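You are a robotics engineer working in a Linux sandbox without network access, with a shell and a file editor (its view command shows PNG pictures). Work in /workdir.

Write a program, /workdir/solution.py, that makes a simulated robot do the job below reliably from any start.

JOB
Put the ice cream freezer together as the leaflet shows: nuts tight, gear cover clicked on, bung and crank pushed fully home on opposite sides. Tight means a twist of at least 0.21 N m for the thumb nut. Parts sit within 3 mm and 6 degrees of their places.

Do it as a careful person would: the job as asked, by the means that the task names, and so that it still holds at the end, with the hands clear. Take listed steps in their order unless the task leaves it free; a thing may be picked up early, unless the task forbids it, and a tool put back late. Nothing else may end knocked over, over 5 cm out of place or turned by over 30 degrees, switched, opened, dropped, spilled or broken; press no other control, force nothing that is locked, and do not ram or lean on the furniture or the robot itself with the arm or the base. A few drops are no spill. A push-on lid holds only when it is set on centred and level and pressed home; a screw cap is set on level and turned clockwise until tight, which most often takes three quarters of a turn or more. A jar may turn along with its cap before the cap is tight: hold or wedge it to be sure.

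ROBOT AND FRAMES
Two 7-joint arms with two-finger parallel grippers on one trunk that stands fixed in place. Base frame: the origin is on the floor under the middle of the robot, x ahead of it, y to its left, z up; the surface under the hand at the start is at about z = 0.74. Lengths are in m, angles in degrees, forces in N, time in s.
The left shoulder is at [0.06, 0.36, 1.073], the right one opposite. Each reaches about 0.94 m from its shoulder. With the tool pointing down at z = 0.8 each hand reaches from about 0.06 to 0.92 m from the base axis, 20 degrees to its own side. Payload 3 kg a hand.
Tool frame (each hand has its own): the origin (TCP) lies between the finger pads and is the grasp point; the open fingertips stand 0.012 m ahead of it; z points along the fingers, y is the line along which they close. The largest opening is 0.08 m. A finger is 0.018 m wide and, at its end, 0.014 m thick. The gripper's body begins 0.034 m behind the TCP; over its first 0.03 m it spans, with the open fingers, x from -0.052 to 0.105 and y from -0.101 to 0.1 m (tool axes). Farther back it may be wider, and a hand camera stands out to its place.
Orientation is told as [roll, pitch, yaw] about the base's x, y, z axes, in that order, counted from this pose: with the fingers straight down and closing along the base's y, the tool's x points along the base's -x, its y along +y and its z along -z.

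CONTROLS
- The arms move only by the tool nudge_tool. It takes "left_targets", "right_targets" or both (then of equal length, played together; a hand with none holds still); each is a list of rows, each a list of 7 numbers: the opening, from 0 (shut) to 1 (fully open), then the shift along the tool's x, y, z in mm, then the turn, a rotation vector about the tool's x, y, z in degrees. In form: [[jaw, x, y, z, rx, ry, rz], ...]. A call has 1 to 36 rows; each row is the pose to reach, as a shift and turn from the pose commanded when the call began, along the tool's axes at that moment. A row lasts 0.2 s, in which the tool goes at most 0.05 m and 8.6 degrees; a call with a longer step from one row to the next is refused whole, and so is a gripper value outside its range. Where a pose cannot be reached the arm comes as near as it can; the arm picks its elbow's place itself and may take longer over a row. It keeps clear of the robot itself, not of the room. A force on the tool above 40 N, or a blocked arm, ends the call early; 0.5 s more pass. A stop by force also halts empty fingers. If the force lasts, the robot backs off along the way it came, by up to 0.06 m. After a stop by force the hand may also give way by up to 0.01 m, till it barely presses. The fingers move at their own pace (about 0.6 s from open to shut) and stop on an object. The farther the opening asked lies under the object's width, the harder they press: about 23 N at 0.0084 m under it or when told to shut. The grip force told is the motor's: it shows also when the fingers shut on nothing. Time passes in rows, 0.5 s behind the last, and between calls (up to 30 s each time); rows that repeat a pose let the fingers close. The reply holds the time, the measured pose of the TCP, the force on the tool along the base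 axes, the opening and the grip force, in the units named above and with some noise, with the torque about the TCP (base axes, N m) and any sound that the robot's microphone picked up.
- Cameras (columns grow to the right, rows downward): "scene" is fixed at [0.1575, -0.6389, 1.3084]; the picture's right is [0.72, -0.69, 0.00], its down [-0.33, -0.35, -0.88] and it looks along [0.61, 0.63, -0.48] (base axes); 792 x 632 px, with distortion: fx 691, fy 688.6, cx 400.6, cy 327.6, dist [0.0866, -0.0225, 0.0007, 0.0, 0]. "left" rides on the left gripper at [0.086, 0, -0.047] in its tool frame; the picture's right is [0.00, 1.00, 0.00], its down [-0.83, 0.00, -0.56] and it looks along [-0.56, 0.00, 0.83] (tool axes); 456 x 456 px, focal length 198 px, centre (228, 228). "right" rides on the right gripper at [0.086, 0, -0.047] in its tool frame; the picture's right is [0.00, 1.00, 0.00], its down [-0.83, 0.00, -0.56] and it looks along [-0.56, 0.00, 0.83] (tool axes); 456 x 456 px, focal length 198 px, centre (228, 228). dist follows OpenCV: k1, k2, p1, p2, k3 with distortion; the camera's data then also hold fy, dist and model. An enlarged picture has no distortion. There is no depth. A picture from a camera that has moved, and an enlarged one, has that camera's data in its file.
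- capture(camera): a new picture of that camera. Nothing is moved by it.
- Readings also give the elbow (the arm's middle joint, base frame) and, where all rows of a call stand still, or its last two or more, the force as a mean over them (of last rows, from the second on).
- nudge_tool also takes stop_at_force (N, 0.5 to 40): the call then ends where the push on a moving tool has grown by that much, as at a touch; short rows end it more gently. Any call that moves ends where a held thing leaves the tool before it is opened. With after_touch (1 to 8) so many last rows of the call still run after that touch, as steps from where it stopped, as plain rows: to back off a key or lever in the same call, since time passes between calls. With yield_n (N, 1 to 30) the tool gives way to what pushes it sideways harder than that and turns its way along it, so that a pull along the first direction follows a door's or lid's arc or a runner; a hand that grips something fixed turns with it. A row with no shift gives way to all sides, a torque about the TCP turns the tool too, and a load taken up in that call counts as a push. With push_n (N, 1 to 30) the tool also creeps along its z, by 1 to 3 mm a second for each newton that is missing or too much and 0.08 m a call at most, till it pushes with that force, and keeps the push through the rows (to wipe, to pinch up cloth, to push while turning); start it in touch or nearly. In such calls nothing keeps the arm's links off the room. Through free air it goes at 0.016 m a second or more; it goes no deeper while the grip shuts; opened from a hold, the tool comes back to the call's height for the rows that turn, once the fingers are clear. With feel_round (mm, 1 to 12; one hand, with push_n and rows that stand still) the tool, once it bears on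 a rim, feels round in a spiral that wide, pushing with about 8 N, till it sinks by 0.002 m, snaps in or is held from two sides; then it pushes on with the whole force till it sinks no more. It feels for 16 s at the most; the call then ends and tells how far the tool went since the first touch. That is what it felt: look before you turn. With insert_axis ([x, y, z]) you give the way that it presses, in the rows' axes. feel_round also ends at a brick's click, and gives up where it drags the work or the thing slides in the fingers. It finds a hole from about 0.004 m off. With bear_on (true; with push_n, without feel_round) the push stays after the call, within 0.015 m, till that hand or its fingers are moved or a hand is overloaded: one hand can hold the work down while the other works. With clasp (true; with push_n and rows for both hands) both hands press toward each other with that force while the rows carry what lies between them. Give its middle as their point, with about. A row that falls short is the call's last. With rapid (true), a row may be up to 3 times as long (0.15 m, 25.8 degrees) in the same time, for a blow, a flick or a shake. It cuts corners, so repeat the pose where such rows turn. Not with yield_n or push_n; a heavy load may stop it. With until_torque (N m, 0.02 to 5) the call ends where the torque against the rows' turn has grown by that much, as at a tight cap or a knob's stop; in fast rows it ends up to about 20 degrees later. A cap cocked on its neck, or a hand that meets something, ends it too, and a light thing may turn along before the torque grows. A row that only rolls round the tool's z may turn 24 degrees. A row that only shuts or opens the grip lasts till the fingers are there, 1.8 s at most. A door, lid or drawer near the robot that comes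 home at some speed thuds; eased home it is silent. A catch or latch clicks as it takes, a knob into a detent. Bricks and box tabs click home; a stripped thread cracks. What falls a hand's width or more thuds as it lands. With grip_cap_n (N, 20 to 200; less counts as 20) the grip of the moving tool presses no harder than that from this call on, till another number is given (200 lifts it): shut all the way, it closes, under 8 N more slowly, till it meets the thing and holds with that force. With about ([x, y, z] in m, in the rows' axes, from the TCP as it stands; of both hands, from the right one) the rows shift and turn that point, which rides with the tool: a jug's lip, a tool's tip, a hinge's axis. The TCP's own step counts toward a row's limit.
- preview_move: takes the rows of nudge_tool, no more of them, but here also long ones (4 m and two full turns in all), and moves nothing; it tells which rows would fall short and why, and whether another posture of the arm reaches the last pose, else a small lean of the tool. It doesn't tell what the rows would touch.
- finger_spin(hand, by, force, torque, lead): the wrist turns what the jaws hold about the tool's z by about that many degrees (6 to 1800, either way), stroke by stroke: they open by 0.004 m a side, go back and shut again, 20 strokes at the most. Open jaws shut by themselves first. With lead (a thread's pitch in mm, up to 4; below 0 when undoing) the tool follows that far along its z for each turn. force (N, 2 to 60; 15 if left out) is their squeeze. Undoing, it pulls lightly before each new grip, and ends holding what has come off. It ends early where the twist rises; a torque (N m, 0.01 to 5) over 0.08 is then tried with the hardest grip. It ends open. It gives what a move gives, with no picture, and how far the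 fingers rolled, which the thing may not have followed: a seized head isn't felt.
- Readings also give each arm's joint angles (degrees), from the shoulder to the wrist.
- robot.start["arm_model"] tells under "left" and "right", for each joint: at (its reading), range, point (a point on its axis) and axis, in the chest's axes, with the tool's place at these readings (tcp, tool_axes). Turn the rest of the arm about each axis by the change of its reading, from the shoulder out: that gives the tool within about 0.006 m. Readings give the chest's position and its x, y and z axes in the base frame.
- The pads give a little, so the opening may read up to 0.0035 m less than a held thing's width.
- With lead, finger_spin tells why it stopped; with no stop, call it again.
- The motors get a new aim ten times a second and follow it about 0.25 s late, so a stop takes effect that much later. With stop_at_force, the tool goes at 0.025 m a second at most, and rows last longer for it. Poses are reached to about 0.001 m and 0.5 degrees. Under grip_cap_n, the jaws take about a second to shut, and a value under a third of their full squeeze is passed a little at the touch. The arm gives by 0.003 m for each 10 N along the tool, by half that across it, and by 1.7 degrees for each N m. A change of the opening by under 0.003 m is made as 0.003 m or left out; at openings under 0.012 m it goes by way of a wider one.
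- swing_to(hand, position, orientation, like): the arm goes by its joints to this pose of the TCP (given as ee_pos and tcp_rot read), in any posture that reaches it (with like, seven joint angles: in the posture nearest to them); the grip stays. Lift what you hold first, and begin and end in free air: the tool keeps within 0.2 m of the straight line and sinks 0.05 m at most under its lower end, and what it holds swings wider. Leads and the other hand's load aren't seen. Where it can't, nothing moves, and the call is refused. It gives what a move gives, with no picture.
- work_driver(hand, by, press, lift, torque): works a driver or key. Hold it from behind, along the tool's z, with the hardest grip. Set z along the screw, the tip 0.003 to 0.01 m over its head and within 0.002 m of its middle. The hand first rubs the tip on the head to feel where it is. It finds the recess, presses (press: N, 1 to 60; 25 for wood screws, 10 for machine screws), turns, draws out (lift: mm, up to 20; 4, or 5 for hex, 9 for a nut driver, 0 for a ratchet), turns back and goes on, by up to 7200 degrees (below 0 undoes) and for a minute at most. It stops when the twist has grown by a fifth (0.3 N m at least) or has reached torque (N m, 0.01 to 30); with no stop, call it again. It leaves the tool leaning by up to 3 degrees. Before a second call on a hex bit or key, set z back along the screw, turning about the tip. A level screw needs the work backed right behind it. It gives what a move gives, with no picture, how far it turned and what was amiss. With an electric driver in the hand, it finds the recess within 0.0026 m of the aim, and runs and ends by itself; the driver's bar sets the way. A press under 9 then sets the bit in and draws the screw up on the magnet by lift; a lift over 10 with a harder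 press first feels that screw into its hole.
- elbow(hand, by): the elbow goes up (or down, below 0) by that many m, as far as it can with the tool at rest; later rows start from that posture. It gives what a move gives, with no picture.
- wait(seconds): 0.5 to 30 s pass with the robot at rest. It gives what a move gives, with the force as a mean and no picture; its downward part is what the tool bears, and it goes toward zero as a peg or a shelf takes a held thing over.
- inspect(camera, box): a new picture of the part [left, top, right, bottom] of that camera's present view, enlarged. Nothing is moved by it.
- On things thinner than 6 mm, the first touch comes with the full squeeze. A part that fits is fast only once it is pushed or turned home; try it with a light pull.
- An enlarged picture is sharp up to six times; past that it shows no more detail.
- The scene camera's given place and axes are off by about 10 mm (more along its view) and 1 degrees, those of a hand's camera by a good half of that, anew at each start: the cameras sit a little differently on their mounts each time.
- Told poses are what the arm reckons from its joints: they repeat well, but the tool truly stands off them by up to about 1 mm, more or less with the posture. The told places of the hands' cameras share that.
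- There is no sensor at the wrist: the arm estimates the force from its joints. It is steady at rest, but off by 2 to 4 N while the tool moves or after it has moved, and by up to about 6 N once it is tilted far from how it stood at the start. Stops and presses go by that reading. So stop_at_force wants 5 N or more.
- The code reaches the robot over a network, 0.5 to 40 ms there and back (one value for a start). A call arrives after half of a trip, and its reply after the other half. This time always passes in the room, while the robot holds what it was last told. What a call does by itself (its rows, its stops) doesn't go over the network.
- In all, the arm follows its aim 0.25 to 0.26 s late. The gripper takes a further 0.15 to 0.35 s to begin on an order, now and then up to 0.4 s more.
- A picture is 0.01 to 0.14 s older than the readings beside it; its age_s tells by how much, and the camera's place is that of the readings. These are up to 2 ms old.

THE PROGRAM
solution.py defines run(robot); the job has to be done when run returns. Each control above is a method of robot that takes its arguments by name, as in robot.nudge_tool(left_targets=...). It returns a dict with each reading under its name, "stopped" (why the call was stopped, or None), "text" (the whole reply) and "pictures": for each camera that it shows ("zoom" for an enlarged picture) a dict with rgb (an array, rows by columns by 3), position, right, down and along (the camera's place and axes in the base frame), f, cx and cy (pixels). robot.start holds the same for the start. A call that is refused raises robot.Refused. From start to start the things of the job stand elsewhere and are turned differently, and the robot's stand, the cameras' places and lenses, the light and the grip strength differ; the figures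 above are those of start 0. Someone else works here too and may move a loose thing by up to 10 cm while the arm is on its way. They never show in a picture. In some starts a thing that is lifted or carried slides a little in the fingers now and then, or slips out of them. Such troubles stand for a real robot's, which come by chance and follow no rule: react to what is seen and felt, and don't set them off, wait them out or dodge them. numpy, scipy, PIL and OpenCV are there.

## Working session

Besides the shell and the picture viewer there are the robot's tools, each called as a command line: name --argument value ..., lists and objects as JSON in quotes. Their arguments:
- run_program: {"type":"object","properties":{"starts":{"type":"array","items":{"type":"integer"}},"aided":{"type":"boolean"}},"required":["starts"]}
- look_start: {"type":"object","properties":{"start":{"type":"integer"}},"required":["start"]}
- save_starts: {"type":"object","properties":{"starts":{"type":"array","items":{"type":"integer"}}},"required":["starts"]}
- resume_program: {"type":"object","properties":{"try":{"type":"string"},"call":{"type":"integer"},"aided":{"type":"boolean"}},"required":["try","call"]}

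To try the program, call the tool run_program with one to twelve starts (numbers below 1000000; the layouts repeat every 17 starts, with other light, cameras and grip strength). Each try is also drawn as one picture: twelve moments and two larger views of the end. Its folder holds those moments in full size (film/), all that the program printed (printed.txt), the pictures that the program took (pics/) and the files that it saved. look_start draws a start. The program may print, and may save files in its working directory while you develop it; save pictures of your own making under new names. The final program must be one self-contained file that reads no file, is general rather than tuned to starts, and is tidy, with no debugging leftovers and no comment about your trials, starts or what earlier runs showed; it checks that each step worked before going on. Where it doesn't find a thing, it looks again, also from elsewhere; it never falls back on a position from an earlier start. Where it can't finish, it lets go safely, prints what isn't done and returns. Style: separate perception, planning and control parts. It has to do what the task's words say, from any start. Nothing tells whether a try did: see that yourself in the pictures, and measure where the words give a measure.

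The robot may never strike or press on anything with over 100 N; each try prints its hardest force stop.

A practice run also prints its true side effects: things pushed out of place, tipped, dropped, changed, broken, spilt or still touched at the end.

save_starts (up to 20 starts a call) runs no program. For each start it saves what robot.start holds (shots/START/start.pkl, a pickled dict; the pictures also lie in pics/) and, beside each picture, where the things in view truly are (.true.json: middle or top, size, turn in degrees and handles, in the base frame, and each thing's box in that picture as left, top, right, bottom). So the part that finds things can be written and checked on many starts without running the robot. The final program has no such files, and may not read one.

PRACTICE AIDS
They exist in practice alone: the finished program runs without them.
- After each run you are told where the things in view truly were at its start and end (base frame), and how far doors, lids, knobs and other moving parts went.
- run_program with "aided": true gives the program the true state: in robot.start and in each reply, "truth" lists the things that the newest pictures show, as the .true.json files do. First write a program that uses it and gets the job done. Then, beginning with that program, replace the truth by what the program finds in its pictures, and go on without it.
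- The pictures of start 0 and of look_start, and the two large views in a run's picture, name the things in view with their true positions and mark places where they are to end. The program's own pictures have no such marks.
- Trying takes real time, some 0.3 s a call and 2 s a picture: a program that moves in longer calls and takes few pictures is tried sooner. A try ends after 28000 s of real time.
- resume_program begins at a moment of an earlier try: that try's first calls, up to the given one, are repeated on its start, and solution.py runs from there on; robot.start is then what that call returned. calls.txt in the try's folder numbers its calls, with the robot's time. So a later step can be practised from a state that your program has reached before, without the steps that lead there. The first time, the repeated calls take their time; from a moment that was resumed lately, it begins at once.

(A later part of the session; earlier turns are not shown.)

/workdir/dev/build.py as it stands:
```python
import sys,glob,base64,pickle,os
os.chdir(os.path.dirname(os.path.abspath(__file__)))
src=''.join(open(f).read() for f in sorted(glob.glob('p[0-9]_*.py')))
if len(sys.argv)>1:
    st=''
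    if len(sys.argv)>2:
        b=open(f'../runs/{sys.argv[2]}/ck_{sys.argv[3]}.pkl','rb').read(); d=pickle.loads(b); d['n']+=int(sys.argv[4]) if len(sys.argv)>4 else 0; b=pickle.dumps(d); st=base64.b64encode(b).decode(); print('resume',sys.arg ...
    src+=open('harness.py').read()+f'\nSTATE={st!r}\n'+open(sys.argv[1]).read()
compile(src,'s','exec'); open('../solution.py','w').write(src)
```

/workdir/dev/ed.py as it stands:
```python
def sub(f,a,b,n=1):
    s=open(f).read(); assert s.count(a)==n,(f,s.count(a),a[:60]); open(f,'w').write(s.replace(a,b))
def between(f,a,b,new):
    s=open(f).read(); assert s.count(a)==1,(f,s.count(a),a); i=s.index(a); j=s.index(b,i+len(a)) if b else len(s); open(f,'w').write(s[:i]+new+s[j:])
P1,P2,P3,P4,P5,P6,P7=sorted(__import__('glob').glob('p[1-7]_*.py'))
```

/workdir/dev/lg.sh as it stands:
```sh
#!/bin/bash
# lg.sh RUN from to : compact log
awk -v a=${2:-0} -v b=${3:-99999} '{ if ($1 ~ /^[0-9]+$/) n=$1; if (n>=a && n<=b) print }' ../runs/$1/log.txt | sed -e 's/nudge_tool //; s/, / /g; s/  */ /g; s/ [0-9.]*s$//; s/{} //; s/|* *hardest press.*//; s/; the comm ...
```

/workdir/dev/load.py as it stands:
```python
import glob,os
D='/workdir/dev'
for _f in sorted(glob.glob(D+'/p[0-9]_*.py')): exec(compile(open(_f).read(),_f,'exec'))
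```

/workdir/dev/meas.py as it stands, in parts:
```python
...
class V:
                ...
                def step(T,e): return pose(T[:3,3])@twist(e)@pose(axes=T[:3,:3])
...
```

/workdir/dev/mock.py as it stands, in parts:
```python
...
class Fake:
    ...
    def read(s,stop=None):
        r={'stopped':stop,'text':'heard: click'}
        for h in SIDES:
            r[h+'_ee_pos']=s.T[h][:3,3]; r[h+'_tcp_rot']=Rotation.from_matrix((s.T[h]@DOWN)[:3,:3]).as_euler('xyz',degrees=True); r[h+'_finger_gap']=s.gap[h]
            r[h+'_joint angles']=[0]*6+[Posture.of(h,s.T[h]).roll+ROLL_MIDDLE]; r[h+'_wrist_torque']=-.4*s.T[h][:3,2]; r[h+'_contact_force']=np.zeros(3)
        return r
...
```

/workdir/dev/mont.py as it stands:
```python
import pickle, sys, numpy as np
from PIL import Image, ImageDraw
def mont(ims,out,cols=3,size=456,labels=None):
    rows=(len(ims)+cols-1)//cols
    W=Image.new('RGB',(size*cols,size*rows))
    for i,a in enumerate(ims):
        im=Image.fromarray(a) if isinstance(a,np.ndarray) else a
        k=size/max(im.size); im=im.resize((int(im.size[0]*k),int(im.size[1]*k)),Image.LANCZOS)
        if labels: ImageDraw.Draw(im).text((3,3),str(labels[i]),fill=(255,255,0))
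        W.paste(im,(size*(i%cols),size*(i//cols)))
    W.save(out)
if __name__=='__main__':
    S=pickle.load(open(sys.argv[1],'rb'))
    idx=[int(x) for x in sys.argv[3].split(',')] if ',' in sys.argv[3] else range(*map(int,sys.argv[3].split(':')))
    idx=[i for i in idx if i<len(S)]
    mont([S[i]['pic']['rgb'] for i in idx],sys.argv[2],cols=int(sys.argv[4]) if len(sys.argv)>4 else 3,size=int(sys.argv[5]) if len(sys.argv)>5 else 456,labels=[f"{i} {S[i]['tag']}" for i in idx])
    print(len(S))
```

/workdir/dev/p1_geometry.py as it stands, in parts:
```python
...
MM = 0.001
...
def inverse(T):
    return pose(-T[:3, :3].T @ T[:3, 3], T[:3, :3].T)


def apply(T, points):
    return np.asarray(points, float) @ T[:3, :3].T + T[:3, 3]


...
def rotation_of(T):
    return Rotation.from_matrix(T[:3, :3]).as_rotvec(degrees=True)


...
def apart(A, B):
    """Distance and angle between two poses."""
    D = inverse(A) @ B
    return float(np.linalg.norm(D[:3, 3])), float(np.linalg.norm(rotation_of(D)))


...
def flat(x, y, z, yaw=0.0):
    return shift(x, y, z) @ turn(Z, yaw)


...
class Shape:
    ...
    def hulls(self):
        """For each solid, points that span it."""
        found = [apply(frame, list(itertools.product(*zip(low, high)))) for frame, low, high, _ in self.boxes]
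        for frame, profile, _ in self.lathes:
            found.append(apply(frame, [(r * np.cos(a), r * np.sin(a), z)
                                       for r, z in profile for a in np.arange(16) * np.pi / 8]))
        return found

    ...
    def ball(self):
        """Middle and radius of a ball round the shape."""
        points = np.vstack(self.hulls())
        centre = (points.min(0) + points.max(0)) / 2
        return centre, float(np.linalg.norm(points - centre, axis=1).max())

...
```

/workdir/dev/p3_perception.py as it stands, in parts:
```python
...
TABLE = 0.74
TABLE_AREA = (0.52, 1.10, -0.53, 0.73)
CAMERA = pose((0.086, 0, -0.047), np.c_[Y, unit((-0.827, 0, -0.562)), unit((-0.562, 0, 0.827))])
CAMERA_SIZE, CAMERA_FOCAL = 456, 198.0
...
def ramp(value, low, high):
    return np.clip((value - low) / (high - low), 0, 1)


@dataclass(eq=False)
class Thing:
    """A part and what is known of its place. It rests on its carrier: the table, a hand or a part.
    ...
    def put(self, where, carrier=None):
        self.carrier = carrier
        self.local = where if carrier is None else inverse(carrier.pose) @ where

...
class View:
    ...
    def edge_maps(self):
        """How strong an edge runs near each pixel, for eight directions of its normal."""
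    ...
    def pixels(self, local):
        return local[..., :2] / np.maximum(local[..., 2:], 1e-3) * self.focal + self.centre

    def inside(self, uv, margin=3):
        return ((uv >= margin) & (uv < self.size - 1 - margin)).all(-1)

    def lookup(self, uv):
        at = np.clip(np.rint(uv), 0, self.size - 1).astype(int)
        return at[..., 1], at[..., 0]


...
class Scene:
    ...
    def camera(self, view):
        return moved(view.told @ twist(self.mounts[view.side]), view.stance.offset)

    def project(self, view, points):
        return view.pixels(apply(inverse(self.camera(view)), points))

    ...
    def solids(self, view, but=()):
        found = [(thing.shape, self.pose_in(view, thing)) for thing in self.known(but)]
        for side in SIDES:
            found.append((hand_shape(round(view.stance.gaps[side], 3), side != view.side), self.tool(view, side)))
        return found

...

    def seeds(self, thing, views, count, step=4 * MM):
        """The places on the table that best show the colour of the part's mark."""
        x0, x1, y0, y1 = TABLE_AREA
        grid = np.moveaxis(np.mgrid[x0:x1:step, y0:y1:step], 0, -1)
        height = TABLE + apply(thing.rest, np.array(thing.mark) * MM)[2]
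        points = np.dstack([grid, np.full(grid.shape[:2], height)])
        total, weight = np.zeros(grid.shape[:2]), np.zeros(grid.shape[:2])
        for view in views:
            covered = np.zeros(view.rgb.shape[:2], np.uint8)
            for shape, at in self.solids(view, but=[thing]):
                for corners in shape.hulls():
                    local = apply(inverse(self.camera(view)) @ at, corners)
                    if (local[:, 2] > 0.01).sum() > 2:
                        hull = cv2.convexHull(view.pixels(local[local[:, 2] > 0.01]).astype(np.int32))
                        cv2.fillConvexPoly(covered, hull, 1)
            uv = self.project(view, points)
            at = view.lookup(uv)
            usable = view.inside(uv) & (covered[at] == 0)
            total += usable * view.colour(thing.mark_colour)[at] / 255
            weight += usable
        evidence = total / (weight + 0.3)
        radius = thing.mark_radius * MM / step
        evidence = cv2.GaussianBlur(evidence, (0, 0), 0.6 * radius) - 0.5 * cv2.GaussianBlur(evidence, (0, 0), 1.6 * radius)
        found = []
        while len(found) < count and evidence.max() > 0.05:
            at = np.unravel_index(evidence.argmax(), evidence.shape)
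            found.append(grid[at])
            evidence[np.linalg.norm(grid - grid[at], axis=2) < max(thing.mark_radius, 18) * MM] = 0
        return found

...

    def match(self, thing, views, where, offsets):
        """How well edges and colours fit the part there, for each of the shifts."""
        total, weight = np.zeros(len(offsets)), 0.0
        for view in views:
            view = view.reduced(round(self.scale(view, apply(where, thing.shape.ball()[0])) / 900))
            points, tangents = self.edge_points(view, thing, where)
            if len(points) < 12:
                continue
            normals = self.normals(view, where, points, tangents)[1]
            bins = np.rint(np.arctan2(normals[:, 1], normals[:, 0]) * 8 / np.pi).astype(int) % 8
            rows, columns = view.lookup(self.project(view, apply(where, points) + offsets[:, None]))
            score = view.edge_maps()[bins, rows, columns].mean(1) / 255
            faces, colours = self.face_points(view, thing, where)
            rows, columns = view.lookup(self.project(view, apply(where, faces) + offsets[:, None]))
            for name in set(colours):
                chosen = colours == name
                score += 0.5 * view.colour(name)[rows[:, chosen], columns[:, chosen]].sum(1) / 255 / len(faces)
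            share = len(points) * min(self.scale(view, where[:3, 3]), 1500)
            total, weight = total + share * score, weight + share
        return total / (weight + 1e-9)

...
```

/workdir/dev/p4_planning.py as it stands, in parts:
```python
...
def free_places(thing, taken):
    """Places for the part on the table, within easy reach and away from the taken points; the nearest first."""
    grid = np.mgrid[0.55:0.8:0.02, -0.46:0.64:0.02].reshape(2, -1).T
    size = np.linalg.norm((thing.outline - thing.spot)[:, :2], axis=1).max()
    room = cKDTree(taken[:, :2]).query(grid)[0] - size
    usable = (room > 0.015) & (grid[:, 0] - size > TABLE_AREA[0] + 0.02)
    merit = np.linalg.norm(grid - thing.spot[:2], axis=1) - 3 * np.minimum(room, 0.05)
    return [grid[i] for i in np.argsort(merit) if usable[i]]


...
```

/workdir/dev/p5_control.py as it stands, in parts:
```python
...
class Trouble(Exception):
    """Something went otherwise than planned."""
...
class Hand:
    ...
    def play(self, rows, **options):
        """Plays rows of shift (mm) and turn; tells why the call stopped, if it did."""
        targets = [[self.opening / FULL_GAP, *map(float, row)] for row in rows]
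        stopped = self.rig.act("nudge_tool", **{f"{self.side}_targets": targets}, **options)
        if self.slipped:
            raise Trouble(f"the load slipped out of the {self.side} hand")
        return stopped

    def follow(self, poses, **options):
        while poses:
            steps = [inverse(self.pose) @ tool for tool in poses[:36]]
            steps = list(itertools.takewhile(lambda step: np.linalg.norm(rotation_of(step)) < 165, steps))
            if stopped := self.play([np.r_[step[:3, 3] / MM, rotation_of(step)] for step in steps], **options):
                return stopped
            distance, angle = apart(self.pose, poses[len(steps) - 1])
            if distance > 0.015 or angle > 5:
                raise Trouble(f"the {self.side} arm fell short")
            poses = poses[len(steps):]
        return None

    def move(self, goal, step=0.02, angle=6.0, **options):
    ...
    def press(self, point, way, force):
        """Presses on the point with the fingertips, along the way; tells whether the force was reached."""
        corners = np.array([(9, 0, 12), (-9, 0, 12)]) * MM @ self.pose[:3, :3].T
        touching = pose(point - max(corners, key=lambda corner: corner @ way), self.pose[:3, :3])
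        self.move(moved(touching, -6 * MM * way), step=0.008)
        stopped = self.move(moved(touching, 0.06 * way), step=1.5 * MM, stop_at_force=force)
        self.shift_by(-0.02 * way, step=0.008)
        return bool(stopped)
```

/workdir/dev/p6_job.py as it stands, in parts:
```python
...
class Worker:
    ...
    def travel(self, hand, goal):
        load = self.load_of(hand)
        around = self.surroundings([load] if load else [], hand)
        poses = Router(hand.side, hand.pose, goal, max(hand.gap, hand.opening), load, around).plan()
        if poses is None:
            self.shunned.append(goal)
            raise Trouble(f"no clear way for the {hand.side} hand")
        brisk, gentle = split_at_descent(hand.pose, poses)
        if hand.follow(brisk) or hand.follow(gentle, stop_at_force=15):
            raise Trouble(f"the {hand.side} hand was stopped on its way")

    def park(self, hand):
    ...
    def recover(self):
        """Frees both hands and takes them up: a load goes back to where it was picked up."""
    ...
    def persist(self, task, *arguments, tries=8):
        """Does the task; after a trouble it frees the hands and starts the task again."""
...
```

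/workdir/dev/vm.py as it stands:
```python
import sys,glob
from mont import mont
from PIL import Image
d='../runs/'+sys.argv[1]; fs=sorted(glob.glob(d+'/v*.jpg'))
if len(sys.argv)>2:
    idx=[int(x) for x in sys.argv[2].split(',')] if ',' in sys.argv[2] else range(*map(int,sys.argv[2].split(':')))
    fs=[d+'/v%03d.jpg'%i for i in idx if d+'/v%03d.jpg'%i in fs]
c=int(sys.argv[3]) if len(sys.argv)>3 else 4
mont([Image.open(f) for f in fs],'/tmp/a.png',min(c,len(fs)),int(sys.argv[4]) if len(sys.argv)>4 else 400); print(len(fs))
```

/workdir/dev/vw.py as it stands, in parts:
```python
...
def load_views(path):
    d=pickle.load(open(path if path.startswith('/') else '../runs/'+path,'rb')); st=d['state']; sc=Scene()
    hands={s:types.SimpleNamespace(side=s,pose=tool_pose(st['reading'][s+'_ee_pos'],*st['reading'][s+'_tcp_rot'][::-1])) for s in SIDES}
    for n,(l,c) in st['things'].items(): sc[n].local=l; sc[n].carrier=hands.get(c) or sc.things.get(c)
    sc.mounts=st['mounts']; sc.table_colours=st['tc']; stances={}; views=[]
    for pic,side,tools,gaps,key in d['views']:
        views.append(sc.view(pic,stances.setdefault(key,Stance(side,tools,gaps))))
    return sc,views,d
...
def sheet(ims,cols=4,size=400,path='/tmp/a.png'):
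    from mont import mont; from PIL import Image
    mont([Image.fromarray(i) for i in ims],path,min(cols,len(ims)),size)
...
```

```bash
cd /workdir/dev; export OMP_NUM_THREADS=1; python3 - <<'E'
from ed import *
sub(P5,'''        """Plays rows of shift (mm) and turn; tells why the call stopped, if it did."""''','''        """Plays rows of shift (mm) and turn; tells whether a stop that was asked for ended them."""''')
sub(P5,'''            raise Trouble(f"the load slipped out of the {self.side} hand")
        return stopped
''','''            raise Trouble(f"the load slipped out of the {self.side} hand")
        if stopped and "stop_at_force" not in options and "torque" not in stopped:
            raise Trouble(f"the {self.side} hand was stopped: {stopped}")
        return bool(stopped)
''')
sub(P5,'''            if stopped := self.play([np.r_[step[:3, 3] / MM, rotation_of(step)] for step in steps], **options):
                return stopped
''','''            if self.play([np.r_[step[:3, 3] / MM, rotation_of(step)] for step in steps], **options):
                return True
''')
sub(P5,'''            poses = poses[len(steps):]
        return None
''','''            poses = poses[len(steps):]
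        return False
''')
sub(P5,"        return bool(stopped)\n\n    def follow","        return bool(stopped)\n\n    def follow")
s=open(P5).read(); assert s.endswith("        return bool(stopped)\n"); open(P5,'w').write(s[:-len("        return bool(stopped)\n")]+"        return stopped\n")
sub(P6,'''        if hand.follow(brisk) or hand.follow(gentle, stop_at_force=15):
''','''        hand.follow(brisk)
        if hand.follow(gentle, stop_at_force=15):
''')
E
cat > x.py <<'E'
def experiment(j):
    j.recover(); j.persist(j.fit,j.scene[j.to_do[0]],tries=3)
E
python3 build.py x.py 033_start56 recover_192; ./lg.sh 033_start56 180 194 200; cat mock.py | head -70
```

```text
resume 033_start56 call 192
182 left 21 [0.4 289.6 -321.0 -6.5 -23.9 -4.6 -158.7] -> [0.8749 0.4412 0.9972] [-0.2 -17.1 -4.4] F [0.5 1.2 -0.6] gap 0.0298 0 t 356.4
183 left 1 [0.4 -7.0 20.3 2.3 -2.6 -0.9 -7.5] -> [0.8843 0.4615 0.9963] [0.3 -18.1 3.2] F [0.8 0.5 -0.6] gap 0.0298 0 t 357.3
# agree dasher [0.95 0.85] block [-0.4 0.3 4. ] rot [ 0. -0. 90.7] v46
185 left 2 [0.4 10.7 -0.7 32.6 0.2 0.1 -0.3] -> [0.8844 0.4614 0.9615] [-0.1 -17.9 3.8] F [-0.2 2.0 0.7] gap 0.0298 0 t 358.6
186 left 2 [0.4 8.2 -0.4 25.2 -0.0 -0.1 0.3] {'stop_at_force': 10} -> [0.8843 0.4608 0.9353] [-0.1 -17.8 3.3] F [0.2 0.8 0.2] gap 0.0298 0 t 360.1
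187 left 1 [0.4 2.5 0.2 7.9 -0.2 -0.2 -0.2] {'stop_at_force': 10} -> [0.8844 0.4612 0.9272] [0.3 -18.2 3.2] F [0.6 0.9 -0.6] gap 0.0298 0 t 361.0
188 left 2 [0.0 0.0 0.0 0.0 0.0 0.0 0.0] -> [0.8843 0.4613 0.9271] [0.3 -18.2 3.2] F [0.5 0.9 -0.7] gap 0.0075 40 t 362.3
189 left 3 [0.0 -3.1 0.0 -9.5 0.0 0.0 0.0] -> [0.8844 0.4608 0.937] [0.3 -18.2 3.2] F [0.7 1.4 -3.6] gap 0.0075 40 t 363.4
190 left 3 [0.0 -6.2 0.1 -19.0 0.0 0.0 0.0] -> [0.8845 0.4609 0.957] [0.3 -18.2 3.2] F [0.6 0.5 -1.7] gap 0.0075 40 t 364.5
# agree dasher [0.84 0.95] left [ 57.3 -1.5 173.2] rot [-161.7 -0.2 89.6] v47
192 left 27 [0.0 179.0 -392.7 -212.5 15.1 -0.1 45.5] -> [0.8838 0.4612 1.0618] [0.3 -18.1 3.2] F [-0.6 0.8 0.3] gap 0.0 31 t 366.6 stopped in row 5 (left hand): the held thing left the tool
## [192] TROUBLE the load slipped out of the left hand ['fit' 'insert' 'travel' 'follow' 'play']
## [192] checkpoint recover_192
193 wait right 0 {'seconds': 1} -> [0.4196 -0.4999 1.1217] [0.1 5.1 24.8] F [-0.2 0.3 -0.3] gap 0.0599 0 t 368.1
## [193] TROUBLE the dasher is not where it should be ['_run_module_as_main' '_run_code' 'recover' 'lose']
194 left 2 [0.2 0.0 0.0 0.0 0.0 0.0 0.0] -> [0.8838 0.4612 1.062] [0.3 -18.2 3.2] F [-0.9 1.3 -0.4] gap 0.012 0 t 369.4
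# kinematic dry run: perfect perception, no physics
exec(open('load.py').read())
import warnings; warnings.simplefilter('ignore')
import json,sys,time,traceback
np.set_printoptions(suppress=True,linewidth=200)
def fmt(T): return '%s rot %s'%(np.round(T[:3,3]/MM).astype(int),np.round(Rotation.from_matrix(T[:3,:3]).as_euler('xyz',degrees=True)).astype(int))
def true_pose(t):
    n=t['name'].split()[-1]; x,y,z=t['centre']
    T=flat(x,y,t['foot_top_z'][0],t['yaw'])
    if n=='frame': T=T@shift(-.035)
    if n=='tub': T=T@shift(-.003)
    if n=='crank': T=flat(x,y,.752,t['yaw'])@turn(X,90)@shift(-.028,0,.036)
    return n,T
def layout(k):
    seen={}
    for f in glob.glob(f'../shots/{k}/pics/000_*.true.json'):
        for t in json.load(open(f))['things']: seen[t['name'],tuple(t['centre'])]=t
    out={}
    for t in sorted(seen.values(),key=lambda t:t['centre'][1]):
        n,T=true_pose(t)
        if n=='nut': n='second nut' if 'first nut' in out else 'first nut'
        out[n]=T
    if 'block' not in out: out['block']=moved(out['dasher'],-.004*Z)
    return out
class Fake:
    class Refused(Exception): pass
    def __init__(s):
        s.T={'left':tool_pose((.516,.283,1.079)),'right':tool_pose((.66,-.19,1.139))}; s.gap={h:.08 for h in SIDES}; s.n=0; s.rows=0; s.pics=0; s.flags=[]; s.j7={h:0 for h in SIDES}; s.start=s.read()
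    def read(s,stop=None):
        r={'stopped':stop,'text':'heard: click'}
        for h in SIDES:
            r[h+'_ee_pos']=s.T[h][:3,3]; r[h+'_tcp_rot']=Rotation.from_matrix((s.T[h]@DOWN)[:3,:3]).as_euler('xyz',degrees=True); r[h+'_finger_gap']=s.gap[h]
            r[h+'_joint angles']=[0]*6+[Posture.of(h,s.T[h]).roll+ROLL_MIDDLE]; r[h+'_wrist_torque']=-.4*s.T[h][:3,2]; r[h+'_contact_force']=np.zeros(3)
        return r
    def wait(s,**k): return s.read()
    def nudge_tool(s,**k):
        s.n+=1; h='left' if 'left_targets' in k else 'right'; rows=np.array(k[h+'_targets']); T0=s.T[h]; prev=T0; s.rows+=len(rows)
        assert 1<=len(rows)<=36,len(rows)
        hand=J.hands[h]; load=J.load_of(hand)
        for row in rows:
            T=T0@twist(np.r_[row[1:4]*MM,np.radians(row[4:])]); d,a=apart(prev,T); r=rotation_of(inverse(prev)@T)
            assert d<=.05 and (a<=8.6 or (a<=24.001 and abs(r[2])>.99*a and d<.002)),(d,a)
            p=Posture.of(h,T)
            if not p.possible(0): s.flags.append((s.n,h,'posture slack %.0f bend %.0f roll %.0f swivel %.0f'%(p.slack/MM,p.bend,p.roll,p.swivel),where()))
            prev=T
            if load is None or load.name!='tub': pass
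            s.T[h]=T
        if 'until_torque' in k: return s.read('torque')
        if k.get('stop_at_force',0)>30: return s.read('force')
        w=rows[-1][0]*.08
        if w<1e-6:
            near=[(apart(s.T[h],t.pose@g.tool)[0],g.width) for t in J.scene.known() if t.kind not in('stud','block') for g in usual_grasps(t)] if s.gap[h]>0 and not load else []
            if J.closing is not None: near=[(0,J.closing)]; J.closing=None
            w=s.gap[h] if load else min(near)[1] if near and min(near)[0]<.004 else 0
        s.gap[h]=w
        return s.read()
def where(): return '>'.join(f.name for f in traceback.extract_stack() if f.name in('fit','plan','bring_tub','slide_tub','set_aside','make_room','insert','brace','tighten','press_home','review','grip','park','travel','let_go','set_down','pick_up','recover','search','take_over','square_dasher'))
LOG=[]
def wrapm(cls,name,f):
    o=getattr(cls,name)
    def g(*a,**k): f(*a,**k); return o(*a,**k)
    setattr(cls,name,g)
wrapm(Worker,'grip',lambda s,h,t,g:LOG.append('%s/%s'%(t.name.replace(' nut',''),h.side[0])))
wrapm(Worker,'set_down',lambda s,h,w,c=None:LOG.append('(down %d,%d)'%tuple(w[:2,3]/MM)))
wrapm(Hand,'take_hold',lambda h,w:setattr(J,'closing',w))
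wrapm(Worker,'take_over',lambda s,g,t,c:LOG.append('HANDOVER %s A %s B %s'%(g.side,fmt(c.giver.goal@c.giver.grasp.tool@DOWN),fmt(c.giver.goal@c.grasp.tool@DOWN))))
def _tr(s,*a): Exception.__init__(s,*a); LOG.append('!!%s [%s]'%(a[0],where()))
Trouble.__init__=_tr
def _look(s,h,*a): s.rig.robot.pics+=len(a); return []
Worker.look=_look
```

resume_program --try "033_start56" --call 192

```text
start 56: the program ran to its end; ended at 416 s after 28 calls; force stops 0; side effects: none; picture: runs/039_start56/film.png
truly, at the start (base frame, m): wooden freezer tub middle [0.802, 0.079, 0.839], turned -81.0 degrees; cream can middle [0.832, 0.298, 0.81], turned -65.0 degrees; dasher middle [0.884, 0.461, 0.841], turned -87.0 degrees; can lid middle [0.668, 0.359, 0.754], turned -102.0 degrees; gear frame middle [0.775, -0.149, 0.755], turned -90.0 degrees; drive gear middle [0.7, 0.482, 0.751], turned -89.0 degrees; freezer crank middle [0.663, -0.269, 0.752], turned -65.0 degrees; wooden bung middle [0.689, 0.26, 0.75], turned -119.0 degrees; gear cover middle [0.843, -0.307, 0.761], turned 7.0 degrees; thumb nut middle [0.568, 0.171, 0.747], turned -16.0 degrees; thumb nut middle [0.589, -0.025, 0.747], turned -21.0 degrees
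truly, at the end (base frame, m): wooden freezer tub middle [0.668, 0.052, 0.84], turned -134.0 degrees; cream can middle [0.669, 0.054, 0.824], turned -83.0 degrees; dasher middle [0.726, 0.45, 0.78], turned -86.0 degrees; can lid middle [0.668, 0.359, 0.754], turned -102.0 degrees; gear frame middle [0.775, -0.149, 0.755], turned -90.0 degrees; drive gear middle [0.7, 0.482, 0.751], turned -89.0 degrees; freezer crank middle [0.663, -0.269, 0.752], turned -65.0 degrees; wooden bung middle [0.747, 0.132, 0.845], turned -134.0 degrees; gear cover middle [0.843, -0.307, 0.761], turned 7.0 degrees; thumb nut middle [0.594, 0.201, 0.747], turned -12.0 degrees; thumb nut middle [0.609, -0.119, 0.747], turned -22.0 degrees; ice cream freezer leaflet middle [1.092, -0.2, 0.873], turned -87.0 degrees
193 ['dasher'] the dasher is not where it should be
199 ['dasher'] no hand has room there
206 ['dasher'] no hand has room there
220 ['dasher'] no hand has room there
STOP 220 Trouble('no hand has room there') ['persist:2035', 'g:2593', 'fit:2165', 'find_lost:2210', 'search:1899', 'examine:1879', 'vantage:1871', 'reach:1814']
```

```bash
cd /workdir/dev; ./lg.sh 039_start56 190 222 220 | grep -v "^ " | head -70; python3 vm.py 039_start56 1:8 4 400
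```

```text
193 wait right 0 {'seconds': 1} -> [0.4197 -0.4999 1.1218] [0.1 5.1 24.8] F [-0.2 0.3 -0.3] Tz 0.12 gap 0.0599 0 t 368.1
## [193] TROUBLE the dasher is not where it should be ['_run_module_as_main' '_run_code' 'recover' 'lose']
194 left 2 [0.2 0.0 0.0 0.0 0.0 0.0 0.0] -> [0.8841 0.4607 1.062] [0.3 -18.2 3.2] F [-1.0 1.3 -0.5] Tz -0.04 gap 0.012 0 t 369.4
195 right 2 [0.9 0.0 0.0 0.0 0.0 0.0 0.0] -> [0.4197 -0.4999 1.1218] [0.1 5.1 24.8] F [-0.2 0.3 -0.2] Tz 0.12 gap 0.0719 0 t 370.7
## [195] checkpoint dasher_195
196 left 10 [0.2 203.0 -147.3 -128.6 11.9 15.5 72.6] -> [0.6592 0.3005 1.1199] [0.1 -0.1 -70.2] F [-0.1 -0.3 0.9] Tz 0.01 gap 0.012 0 t 373.4
198 left 10 [0.2 132.5 -15.2 -0.4 0.0 0.1 -70.2] -> [0.6007 0.4198 1.1207] [-0.2 0.1 0.1] F [0.5 -0.9 0.5] Tz 0.07 gap 0.012 0 t 376.1
# agree block [0.9 0.94] [884.8 460.7 740. ] rot [ 0. -0. 3.5] v1
## [199] suspects dasher [[1100.0 -82.0] [552.0 -442.0]] near [884. 460.]
## [199] TROUBLE no hand has room there ['find_lost' 'search' 'examine' 'vantage' 'reach']
## [199] checkpoint recover_199
200 wait right 0 {'seconds': 1} -> [0.4197 -0.4999 1.1218] [0.1 5.1 24.8] F [-1.8 1.5 1.0] Tz 0.12 gap 0.0719 0 t 378.3
201 left 2 [0.3 0.0 0.0 0.0 0.0 0.0 0.0] -> [0.6002 0.4196 1.1208] [-0.1 0.2 -0.1] F [0.9 -0.9 0.7] Tz 0.07 gap 0.0241 0 t 379.7
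202 right 2 [1.0 0.0 0.0 0.0 0.0 0.0 0.0] -> [0.4197 -0.4999 1.1218] [0.1 5.1 24.8] F [-1.7 1.6 0.9] Tz 0.13 gap 0.08 0 t 380.8
## [202] checkpoint dasher_202
203 left 10 [0.3 -60.0 -119.5 0.8 -0.2 -0.1 69.9] -> [0.6607 0.2997 1.1188] [0.0 0.4 -69.8] F [-0.4 0.4 1.2] Tz -0.03 gap 0.0241 0 t 383.3
205 left 10 [0.3 133.9 -15.4 -0.3 0.2 -0.3 -69.8] -> [0.5994 0.4208 1.1196] [-0.3 -0.3 0.2] F [0.0 -0.9 0.6] Tz 0.02 gap 0.0241 0 t 385.9
# agree block [0.9 0.94] [884.6 461.2 740. ] rot [ 0. -0. 3.5] v3
## [206] suspects dasher [[1100.0 -90.0] [988.0 -202.0]] near [884. 460.]
## [206] TROUBLE no hand has room there ['find_lost' 'search' 'examine' 'vantage' 'reach']
## [206] checkpoint recover_206
207 wait right 0 {'seconds': 1} -> [0.4197 -0.4999 1.1218] [0.1 5.1 24.8] F [-0.2 1.9 0.4] Tz 0.09 gap 0.08 0 t 388.2
208 left 2 [0.5 0.0 0.0 0.0 0.0 0.0 0.0] -> [0.5995 0.4204 1.1199] [-0.2 -0.3 0.0] F [0.0 -0.6 0.6] Tz 0.03 gap 0.036 0 t 389.6
## [208] checkpoint dasher_208
209 left 10 [0.5 -60.5 -120.4 0.6 0.0 0.4 70.0] -> [0.6606 0.3003 1.1206] [0.0 0.1 -70.0] F [-0.7 -0.1 1.3] Tz 0.03 gap 0.036 0 t 392.3
211 left 10 [0.5 133.2 -16.0 0.8 0.1 -0.1 -70.0] -> [0.5992 0.4202 1.1194] [0.0 0.1 0.3] F [1.3 -0.6 0.6] Tz -0.02 gap 0.036 0 t 394.9
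# agree block [0.91 0.94] [884.7 461.3 740. ] rot [ 0. -0. 3.5] v5
## [212] suspects dasher [[964.0 -94.0] [1100.0 -90.0]] near [884. 460.]
213 left 8 [0.5 178.8 80.7 -0.3 -1.1 4.8 25.3] -> [0.4209 0.5003 1.1192] [-0.1 5.0 -25.5] F [0.3 -0.3 0.3] Tz 0.04 gap 0.036 0 t 397.8
214 right 16 [0.8 -438.8 113.8 82.0 -0.5 -23.6 -4.9] -> [0.7616 -0.2158 1.0009] [0.1 -18.5 29.7] F [2.2 1.1 1.3] Tz -0.32 gap 0.0599 0 t 402.4
215 right 1 [0.8 -24.7 4.4 16.2 0.0 -1.5 -0.3] {'stop_at_force': 15} -> [0.7842 -0.1985 0.9933] [-0.2 -19.9 30.1] F [1.3 0.8 -0.1] Tz -0.16 gap 0.0599 0 t 404.4
217 right 17 [0.8 395.3 -79.2 -277.6 0.5 24.9 5.1] -> [0.4208 -0.4986 1.1197] [-0.1 4.8 24.8] F [-1.4 1.1 2.4] Tz 0.06 gap 0.0599 0 t 409.2
218 left 19 [0.8 -504.8 -211.6 69.9 1.9 -22.5 17.7] -> [0.7799 0.0965 1.0065] [-0.2 -17.5 -42.8] F [-0.4 3.0 -0.9] Tz -0.16 gap 0.0601 0 t 413.6
219 left 2 [0.8 -50.5 -6.6 29.7 0.5 -2.5 2.1] {'stop_at_force': 15} -> [0.8171 0.053 0.9941] [0.3 -20.3 -45.0] F [0.0 2.6 0.0] Tz -0.14 gap 0.0601 0 t 416.4
# agree dasher [0.32 0.25] NO [975.8 -0.4 786.6] rot [92.9 -1.8 15.4] v7
## [220] identify dasher [964. -94.] None 
## [220] TROUBLE no hand has room there ['find_lost' 'search' 'examine' 'vantage' 'reach']
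## [220] Traceback (most recent call last):
<run_path>.Trouble: no hand has room there

## [220] real s 47
7
```

View /workdir/runs/039_start56/film.png

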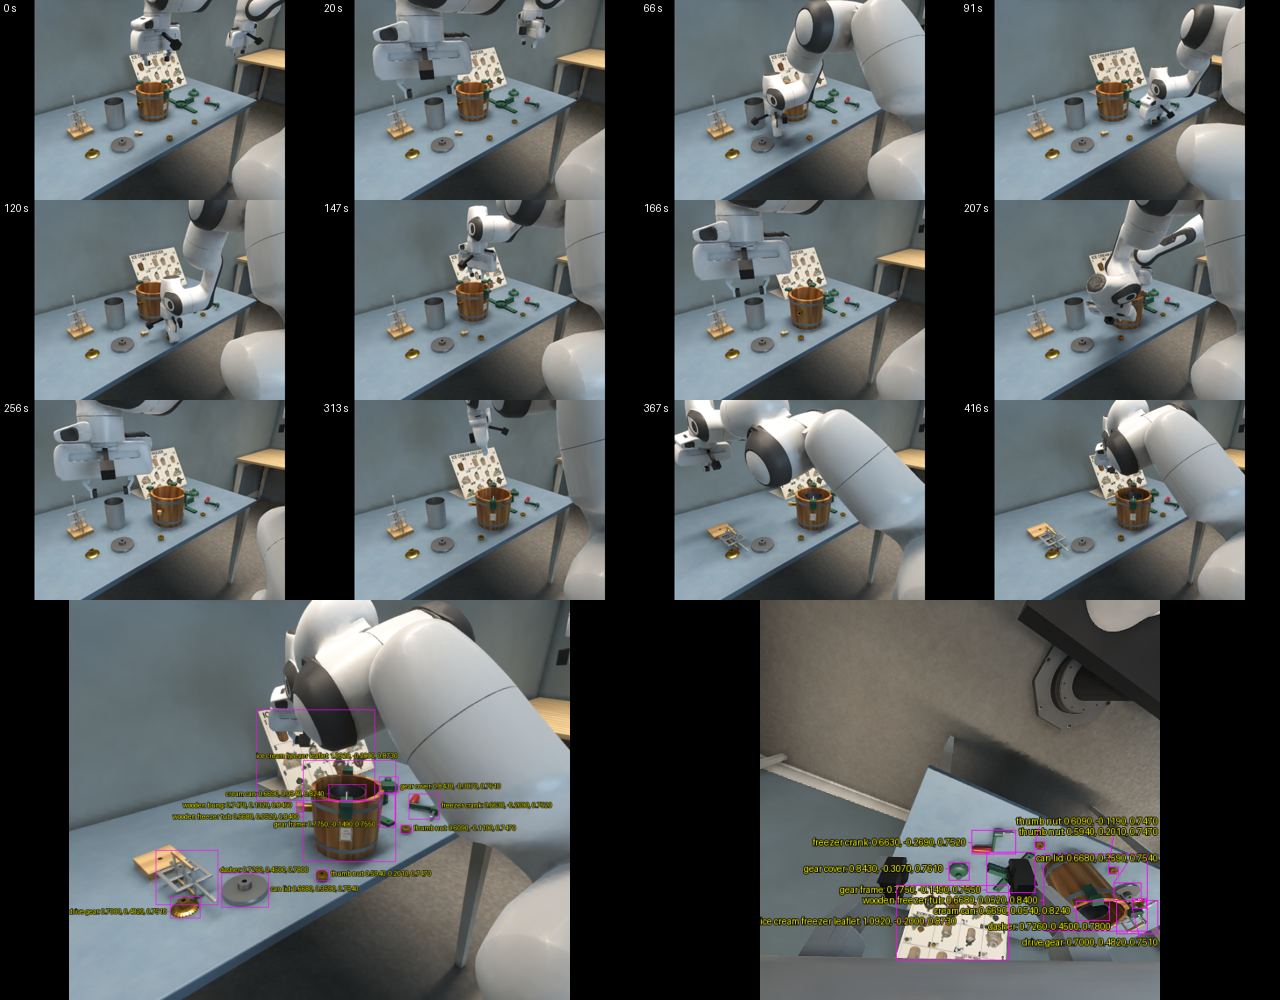

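```bash
cd /workdir/dev; export OMP_NUM_THREADS=1; ls ../runs/*/views_su*; cat > t12.py <<'E'
exec(open('vw.py').read())
ims=[]
for f in ('039_start56/views_su_199.pkl','036_start52/views_su_260.pkl'):
    sc,views,d=load_views(f); thing=sc[d['thing']]
    for v in views:
        e=v.edge_maps().max(0)
        covered=np.zeros(v.rgb.shape[:2],np.uint8)
        for shape, at in sc.solids(v, but=[thing]):
            for corners in shape.hulls():
                local = apply(inverse(sc.camera(v)) @ at, corners)
                if (local[:, 2] > 0.01).sum() > 2:
                    cv2.fillConvexPoly(covered, cv2.convexHull(v.pixels(local[local[:, 2] > 0.01]).astype(np.int32)), 1)
        covered=cv2.dilate(covered,np.ones((9,9),np.uint8))
        ims+= [v.rgb,np.dstack([e,e*(1-covered),e*(1-covered)])]
sheet(ims,4,456)
E
python3 t12.py
```

```text
../runs/034_start52/views_su_260.pkl
../runs/034_start52/views_su_273.pkl
../runs/034_start52/views_su_285.pkl
../runs/036_start52/views_su_260.pkl
../runs/039_start56/views_su_199.pkl
../runs/039_start56/views_su_206.pkl
../runs/039_start56/views_su_212.pkl
```

View /tmp/a.png

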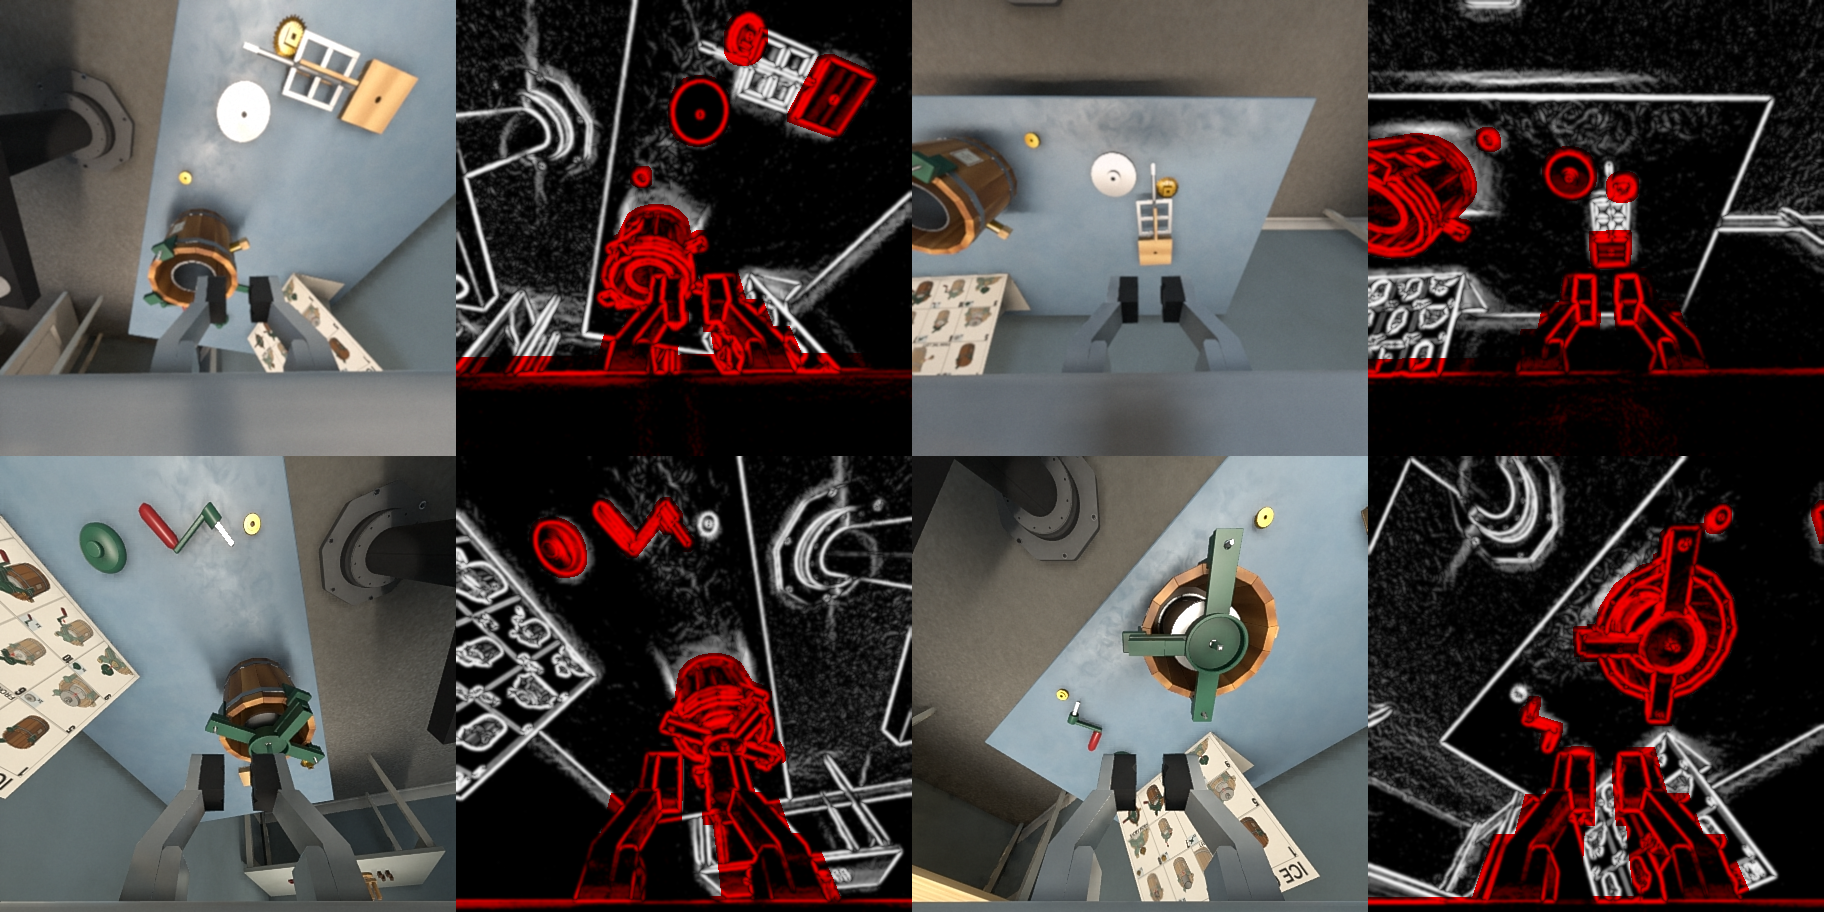

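```bash
cd /workdir/dev; export OMP_NUM_THREADS=1; python3 - <<'E'
from ed import *
between(P3,'    def seeds(self, thing, views, count, step=4 * MM):','    def match(self','''    def uncovered(self, view, thing):
        """Where in the picture no other part and no hand is."""
        free = np.ones(view.rgb.shape[:2], np.uint8)
        for shape, at in self.solids(view, but=[thing]):
            for corners in shape.hulls():
                local = apply(inverse(self.camera(view)) @ at, corners)
                if (local[:, 2] > 0.01).sum() > 2:
                    cv2.fillConvexPoly(free, cv2.convexHull(view.pixels(local[local[:, 2] > 0.01]).astype(np.int32)), 0)
        return free

    def table_map(self, thing, views, height, cue):
        """The mean of a cue from the pictures at each point of the table's grid, at that height."""
        points = np.dstack([TABLE_GRID, np.full(TABLE_GRID.shape[:2], TABLE + height)])
        total = weight = 0.0
        for view in views:
            uv, free = self.project(view, points), self.uncovered(view, thing)
            usable = view.inside(uv) * free[view.lookup(uv)]
            total, weight = total + usable * cue(view, free)[view.lookup(uv)], weight + usable
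        return total / (weight + 0.3)

    def seeds(self, thing, views, count):
        """The places on the table that best show the colour of the part's mark."""
        height, radius = apply(thing.rest, np.array(thing.mark) * MM)[2], thing.mark_radius * MM / GRID_STEP
        colour = self.table_map(thing, views, height, lambda view, _: view.colour(thing.mark_colour) / 255)
        blob = cv2.GaussianBlur(colour, (0, 0), 0.6 * radius) - 0.5 * cv2.GaussianBlur(colour, (0, 0), 1.6 * radius)
        return summits(blob, count, 0.05, max(thing.mark_radius, 18) * MM)

    def suspects(self, thing, views, near):
        """The places where a lost part is likeliest to lie: there crisp edges run all ways that no other part explains."""
        def corners(view, free):
            crisp = ramp(view.edge_maps(), 150, 220) * cv2.erode(free, np.ones((9, 9), np.uint8))
            near_by = np.array([cv2.GaussianBlur(edges, (0, 0), 0.4 * thing.mark_radius) for edges in crisp])
            return np.minimum(near_by[:4], near_by[4:]).mean(0)

        evidence = self.table_map(thing, views, 0.5 * thing.mark_radius * MM, corners) * (TABLE_GRID[..., 0] < FARTHEST)
        nearness = 1 / (1 + (np.linalg.norm(TABLE_GRID - near, axis=2) / 0.25) ** 2)
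        return summits(evidence * nearness, 2, 0.003, thing.shape.ball()[1] + 0.02)

''')
sub(P3,'''TABLE_AREA = (0.52, 1.10, -0.53, 0.73)
''','''TABLE_FRONT, FARTHEST, GRID_STEP = 0.52, 0.95, 4 * MM
TABLE_GRID = np.moveaxis(np.mgrid[TABLE_FRONT:1.1:GRID_STEP, -0.53:0.73:GRID_STEP], 0, -1)
''')
sub(P3,'''@dataclass(eq=False)
class Thing:''','''def summits(evidence, count, least, spacing):
    """The places of the table's grid with the most evidence, at least that far apart."""
    found = []
    while len(found) < count and evidence.max() > least:
        found.append(TABLE_GRID[np.unravel_index(evidence.argmax(), evidence.shape)])
        evidence = evidence * (np.linalg.norm(TABLE_GRID - found[-1], axis=2) >= spacing)
    return found


@dataclass(eq=False)
class Thing:''')
sub(P4,'TABLE_AREA[0]','TABLE_FRONT')
E
grep -n TABLE_AREA *.py; cat > t12.py <<'E'
exec(open('vw.py').read())
import glob
_s=summits
def summits(e,c,l,s):
    r=_s(e,4,l*.1,s); print('   ',[(np.round(p/MM).tolist(),round(float(e[np.unravel_index(np.linalg.norm(TABLE_GRID-p,axis=2).argmin(),e.shape)]),4)) for p in r]); return r
for f in sorted(glob.glob('../runs/*/views_su*')):
    sc,views,d=load_views(f[8:]); thing=sc[d['thing']]; t=time.time()
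    print(f,thing.name,len(views),np.round(d['near']/MM)); sc.suspects(thing,views,d['near'])
print(time.time()-t)
# any part taken as lost
sc,views,d=load_views('036_start52/views_su_260.pkl'); sc['first nut'].put(flat(.565,-.27,.74,0))
for n in('cover','crank','second nut'):
    t=sc[n]; print(n,np.round(t.spot/MM)); w=t.local; t.local=None; sc.suspects(t,views,apply(w,[0,0.1,0])[:2]); t.local=w
sc,views,d=load_views('039_start56/views_su_199.pkl')
for n in('lid','gear','second nut'):
    t=sc[n]; print(n,np.round(t.spot/MM)); w=t.local; t.local=None; sc.suspects(t,views,w[:2,3]+(-.1,0)); t.local=w
E
python3 t12.py
```

```text
../runs/034_start52/views_su_260.pkl first nut 2 [ 616. -134.]
    [([616.0, -134.0], 0.8695), ([584.0, -118.0], 0.8523), ([600.0, -166.0], 0.8521), ([648.0, -150.0], 0.8519)]
../runs/034_start52/views_su_273.pkl first nut 2 [ 588. -264.]
    [([556.0, -266.0], 0.8538), ([580.0, -294.0], 0.8522), ([584.0, -230.0], 0.85), ([548.0, -230.0], 0.8328)]
../runs/034_start52/views_su_285.pkl first nut 2 [ 588. -264.]
    [([560.0, -278.0], 0.8539), ([592.0, -294.0], 0.8518), ([564.0, -242.0], 0.8512), ([596.0, -226.0], 0.8474)]
../runs/036_start52/views_su_260.pkl first nut 2 [ 616. -134.]
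    [([616.0, -134.0], 0.8695), ([584.0, -118.0], 0.8523), ([600.0, -166.0], 0.8521), ([648.0, -150.0], 0.8519)]
../runs/039_start56/views_su_199.pkl dasher 2 [884. 460.]
    [([844.0, 554.0], 0.7101), ([860.0, 354.0], 0.6971), ([764.0, 422.0], 0.6056), ([948.0, 274.0], 0.521)]
../runs/039_start56/views_su_206.pkl dasher 2 [884. 460.]
    [([848.0, 558.0], 0.7068), ([856.0, 358.0], 0.7), ([772.0, 442.0], 0.6005), ([924.0, 262.0], 0.5059)]
../runs/039_start56/views_su_212.pkl dasher 2 [884. 460.]
    [([848.0, 554.0], 0.7098), ([860.0, 362.0], 0.7007), ([764.0, 430.0], 0.5993), ([764.0, 294.0], 0.5082)]
0.38822197914123535
cover [ 839. -321.  762.]
    [([812.0, -190.0], 0.8255), ([752.0, -202.0], 0.7608), ([844.0, -138.0], 0.7419), ([832.0, -262.0], 0.738)]
crank [ 730. -311.  752.]
    [([656.0, -254.0], 0.8473), ([608.0, -342.0], 0.8096), ([708.0, -342.0], 0.7631), ([568.0, -206.0], 0.7366)]
second nut [630. 260. 753.]
    [([680.0, 346.0], 0.7692), ([664.0, 378.0], 0.7546), ([644.0, 346.0], 0.7539), ([712.0, 362.0], 0.7535)]
lid [668. 359. 752.]
    [([568.0, 358.0], 0.86), ([580.0, 430.0], 0.7952), ([624.0, 310.0], 0.786), ([540.0, 290.0], 0.7751)]
gear [700. 481. 748.]
    [([600.0, 482.0], 0.8693), ([568.0, 442.0], 0.8346), ([648.0, 498.0], 0.8267), ([620.0, 434.0], 0.7807)]
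second nut [593. 201. 753.]
    [([540.0, 198.0], 0.8329), ([544.0, 234.0], 0.8178), ([544.0, 162.0], 0.8125), ([544.0, 270.0], 0.775)]
```

```bash
cd /workdir/dev; export OMP_NUM_THREADS=1; python3 - <<'E'
from ed import *
sub(P3,'ramp(view.edge_maps(), 150, 220)','ramp(view.edge_maps() / 255, 0.6, 0.85)')
E
python3 t12.py
```

```text
../runs/034_start52/views_su_260.pkl first nut 2 [ 616. -134.]
    [([592.0, -258.0], 0.0329), ([944.0, -82.0], 0.0126), ([532.0, -522.0], 0.0095), ([948.0, -166.0], 0.0042)]
../runs/034_start52/views_su_273.pkl first nut 2 [ 588. -264.]
    [([592.0, -258.0], 0.0542), ([948.0, -78.0], 0.0103), ([532.0, -530.0], 0.0097), ([948.0, -170.0], 0.0033)]
../runs/034_start52/views_su_285.pkl first nut 2 [ 588. -264.]
    [([592.0, -258.0], 0.063), ([948.0, -78.0], 0.0099), ([532.0, -530.0], 0.0094), ([948.0, -170.0], 0.0031)]
../runs/036_start52/views_su_260.pkl first nut 2 [ 616. -134.]
    [([592.0, -258.0], 0.0319), ([944.0, -86.0], 0.0137), ([532.0, -518.0], 0.0094), ([948.0, -174.0], 0.0038)]
../runs/039_start56/views_su_199.pkl dasher 2 [884. 460.]
    [([780.0, 454.0], 0.0622), ([668.0, 418.0], 0.0037), ([772.0, 726.0], 0.0028), ([948.0, 22.0], 0.0017)]
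../runs/039_start56/views_su_206.pkl dasher 2 [884. 460.]
    [([776.0, 430.0], 0.0612), ([780.0, 726.0], 0.0025), ([844.0, 526.0], 0.002), ([944.0, 6.0], 0.0017)]
../runs/039_start56/views_su_212.pkl dasher 2 [884. 460.]
    [([776.0, 430.0], 0.0637), ([772.0, 726.0], 0.0033), ([844.0, 526.0], 0.002), ([660.0, 450.0], 0.0016)]
0.37699222564697266
cover [ 839. -321.  762.]
    [([840.0, -286.0], 0.0278), ([840.0, -350.0], 0.0192), ([948.0, -90.0], 0.0179), ([948.0, -206.0], 0.0098)]
crank [ 730. -311.  752.]
    [([720.0, -286.0], 0.1103), ([592.0, -258.0], 0.0332), ([532.0, -518.0], 0.0156), ([944.0, -86.0], 0.0122)]
second nut [630. 260. 753.]
    [([636.0, 258.0], 0.0601), ([536.0, 718.0], 0.009), ([944.0, -86.0], 0.0074), ([552.0, 686.0], 0.0061)]
lid [668. 359. 752.]
    [([756.0, 446.0], 0.0341), ([684.0, 430.0], 0.0198), ([660.0, 338.0], 0.0133), ([732.0, 374.0], 0.0123)]
gear [700. 481. 748.]
    [([708.0, 466.0], 0.0831), ([756.0, 450.0], 0.0571), ([792.0, 486.0], 0.0389), ([656.0, 462.0], 0.0347)]
second nut [593. 201. 753.]
    [([584.0, 194.0], 0.0415), ([760.0, 426.0], 0.0364), ([804.0, 430.0], 0.0263), ([764.0, 470.0], 0.0241)]
```

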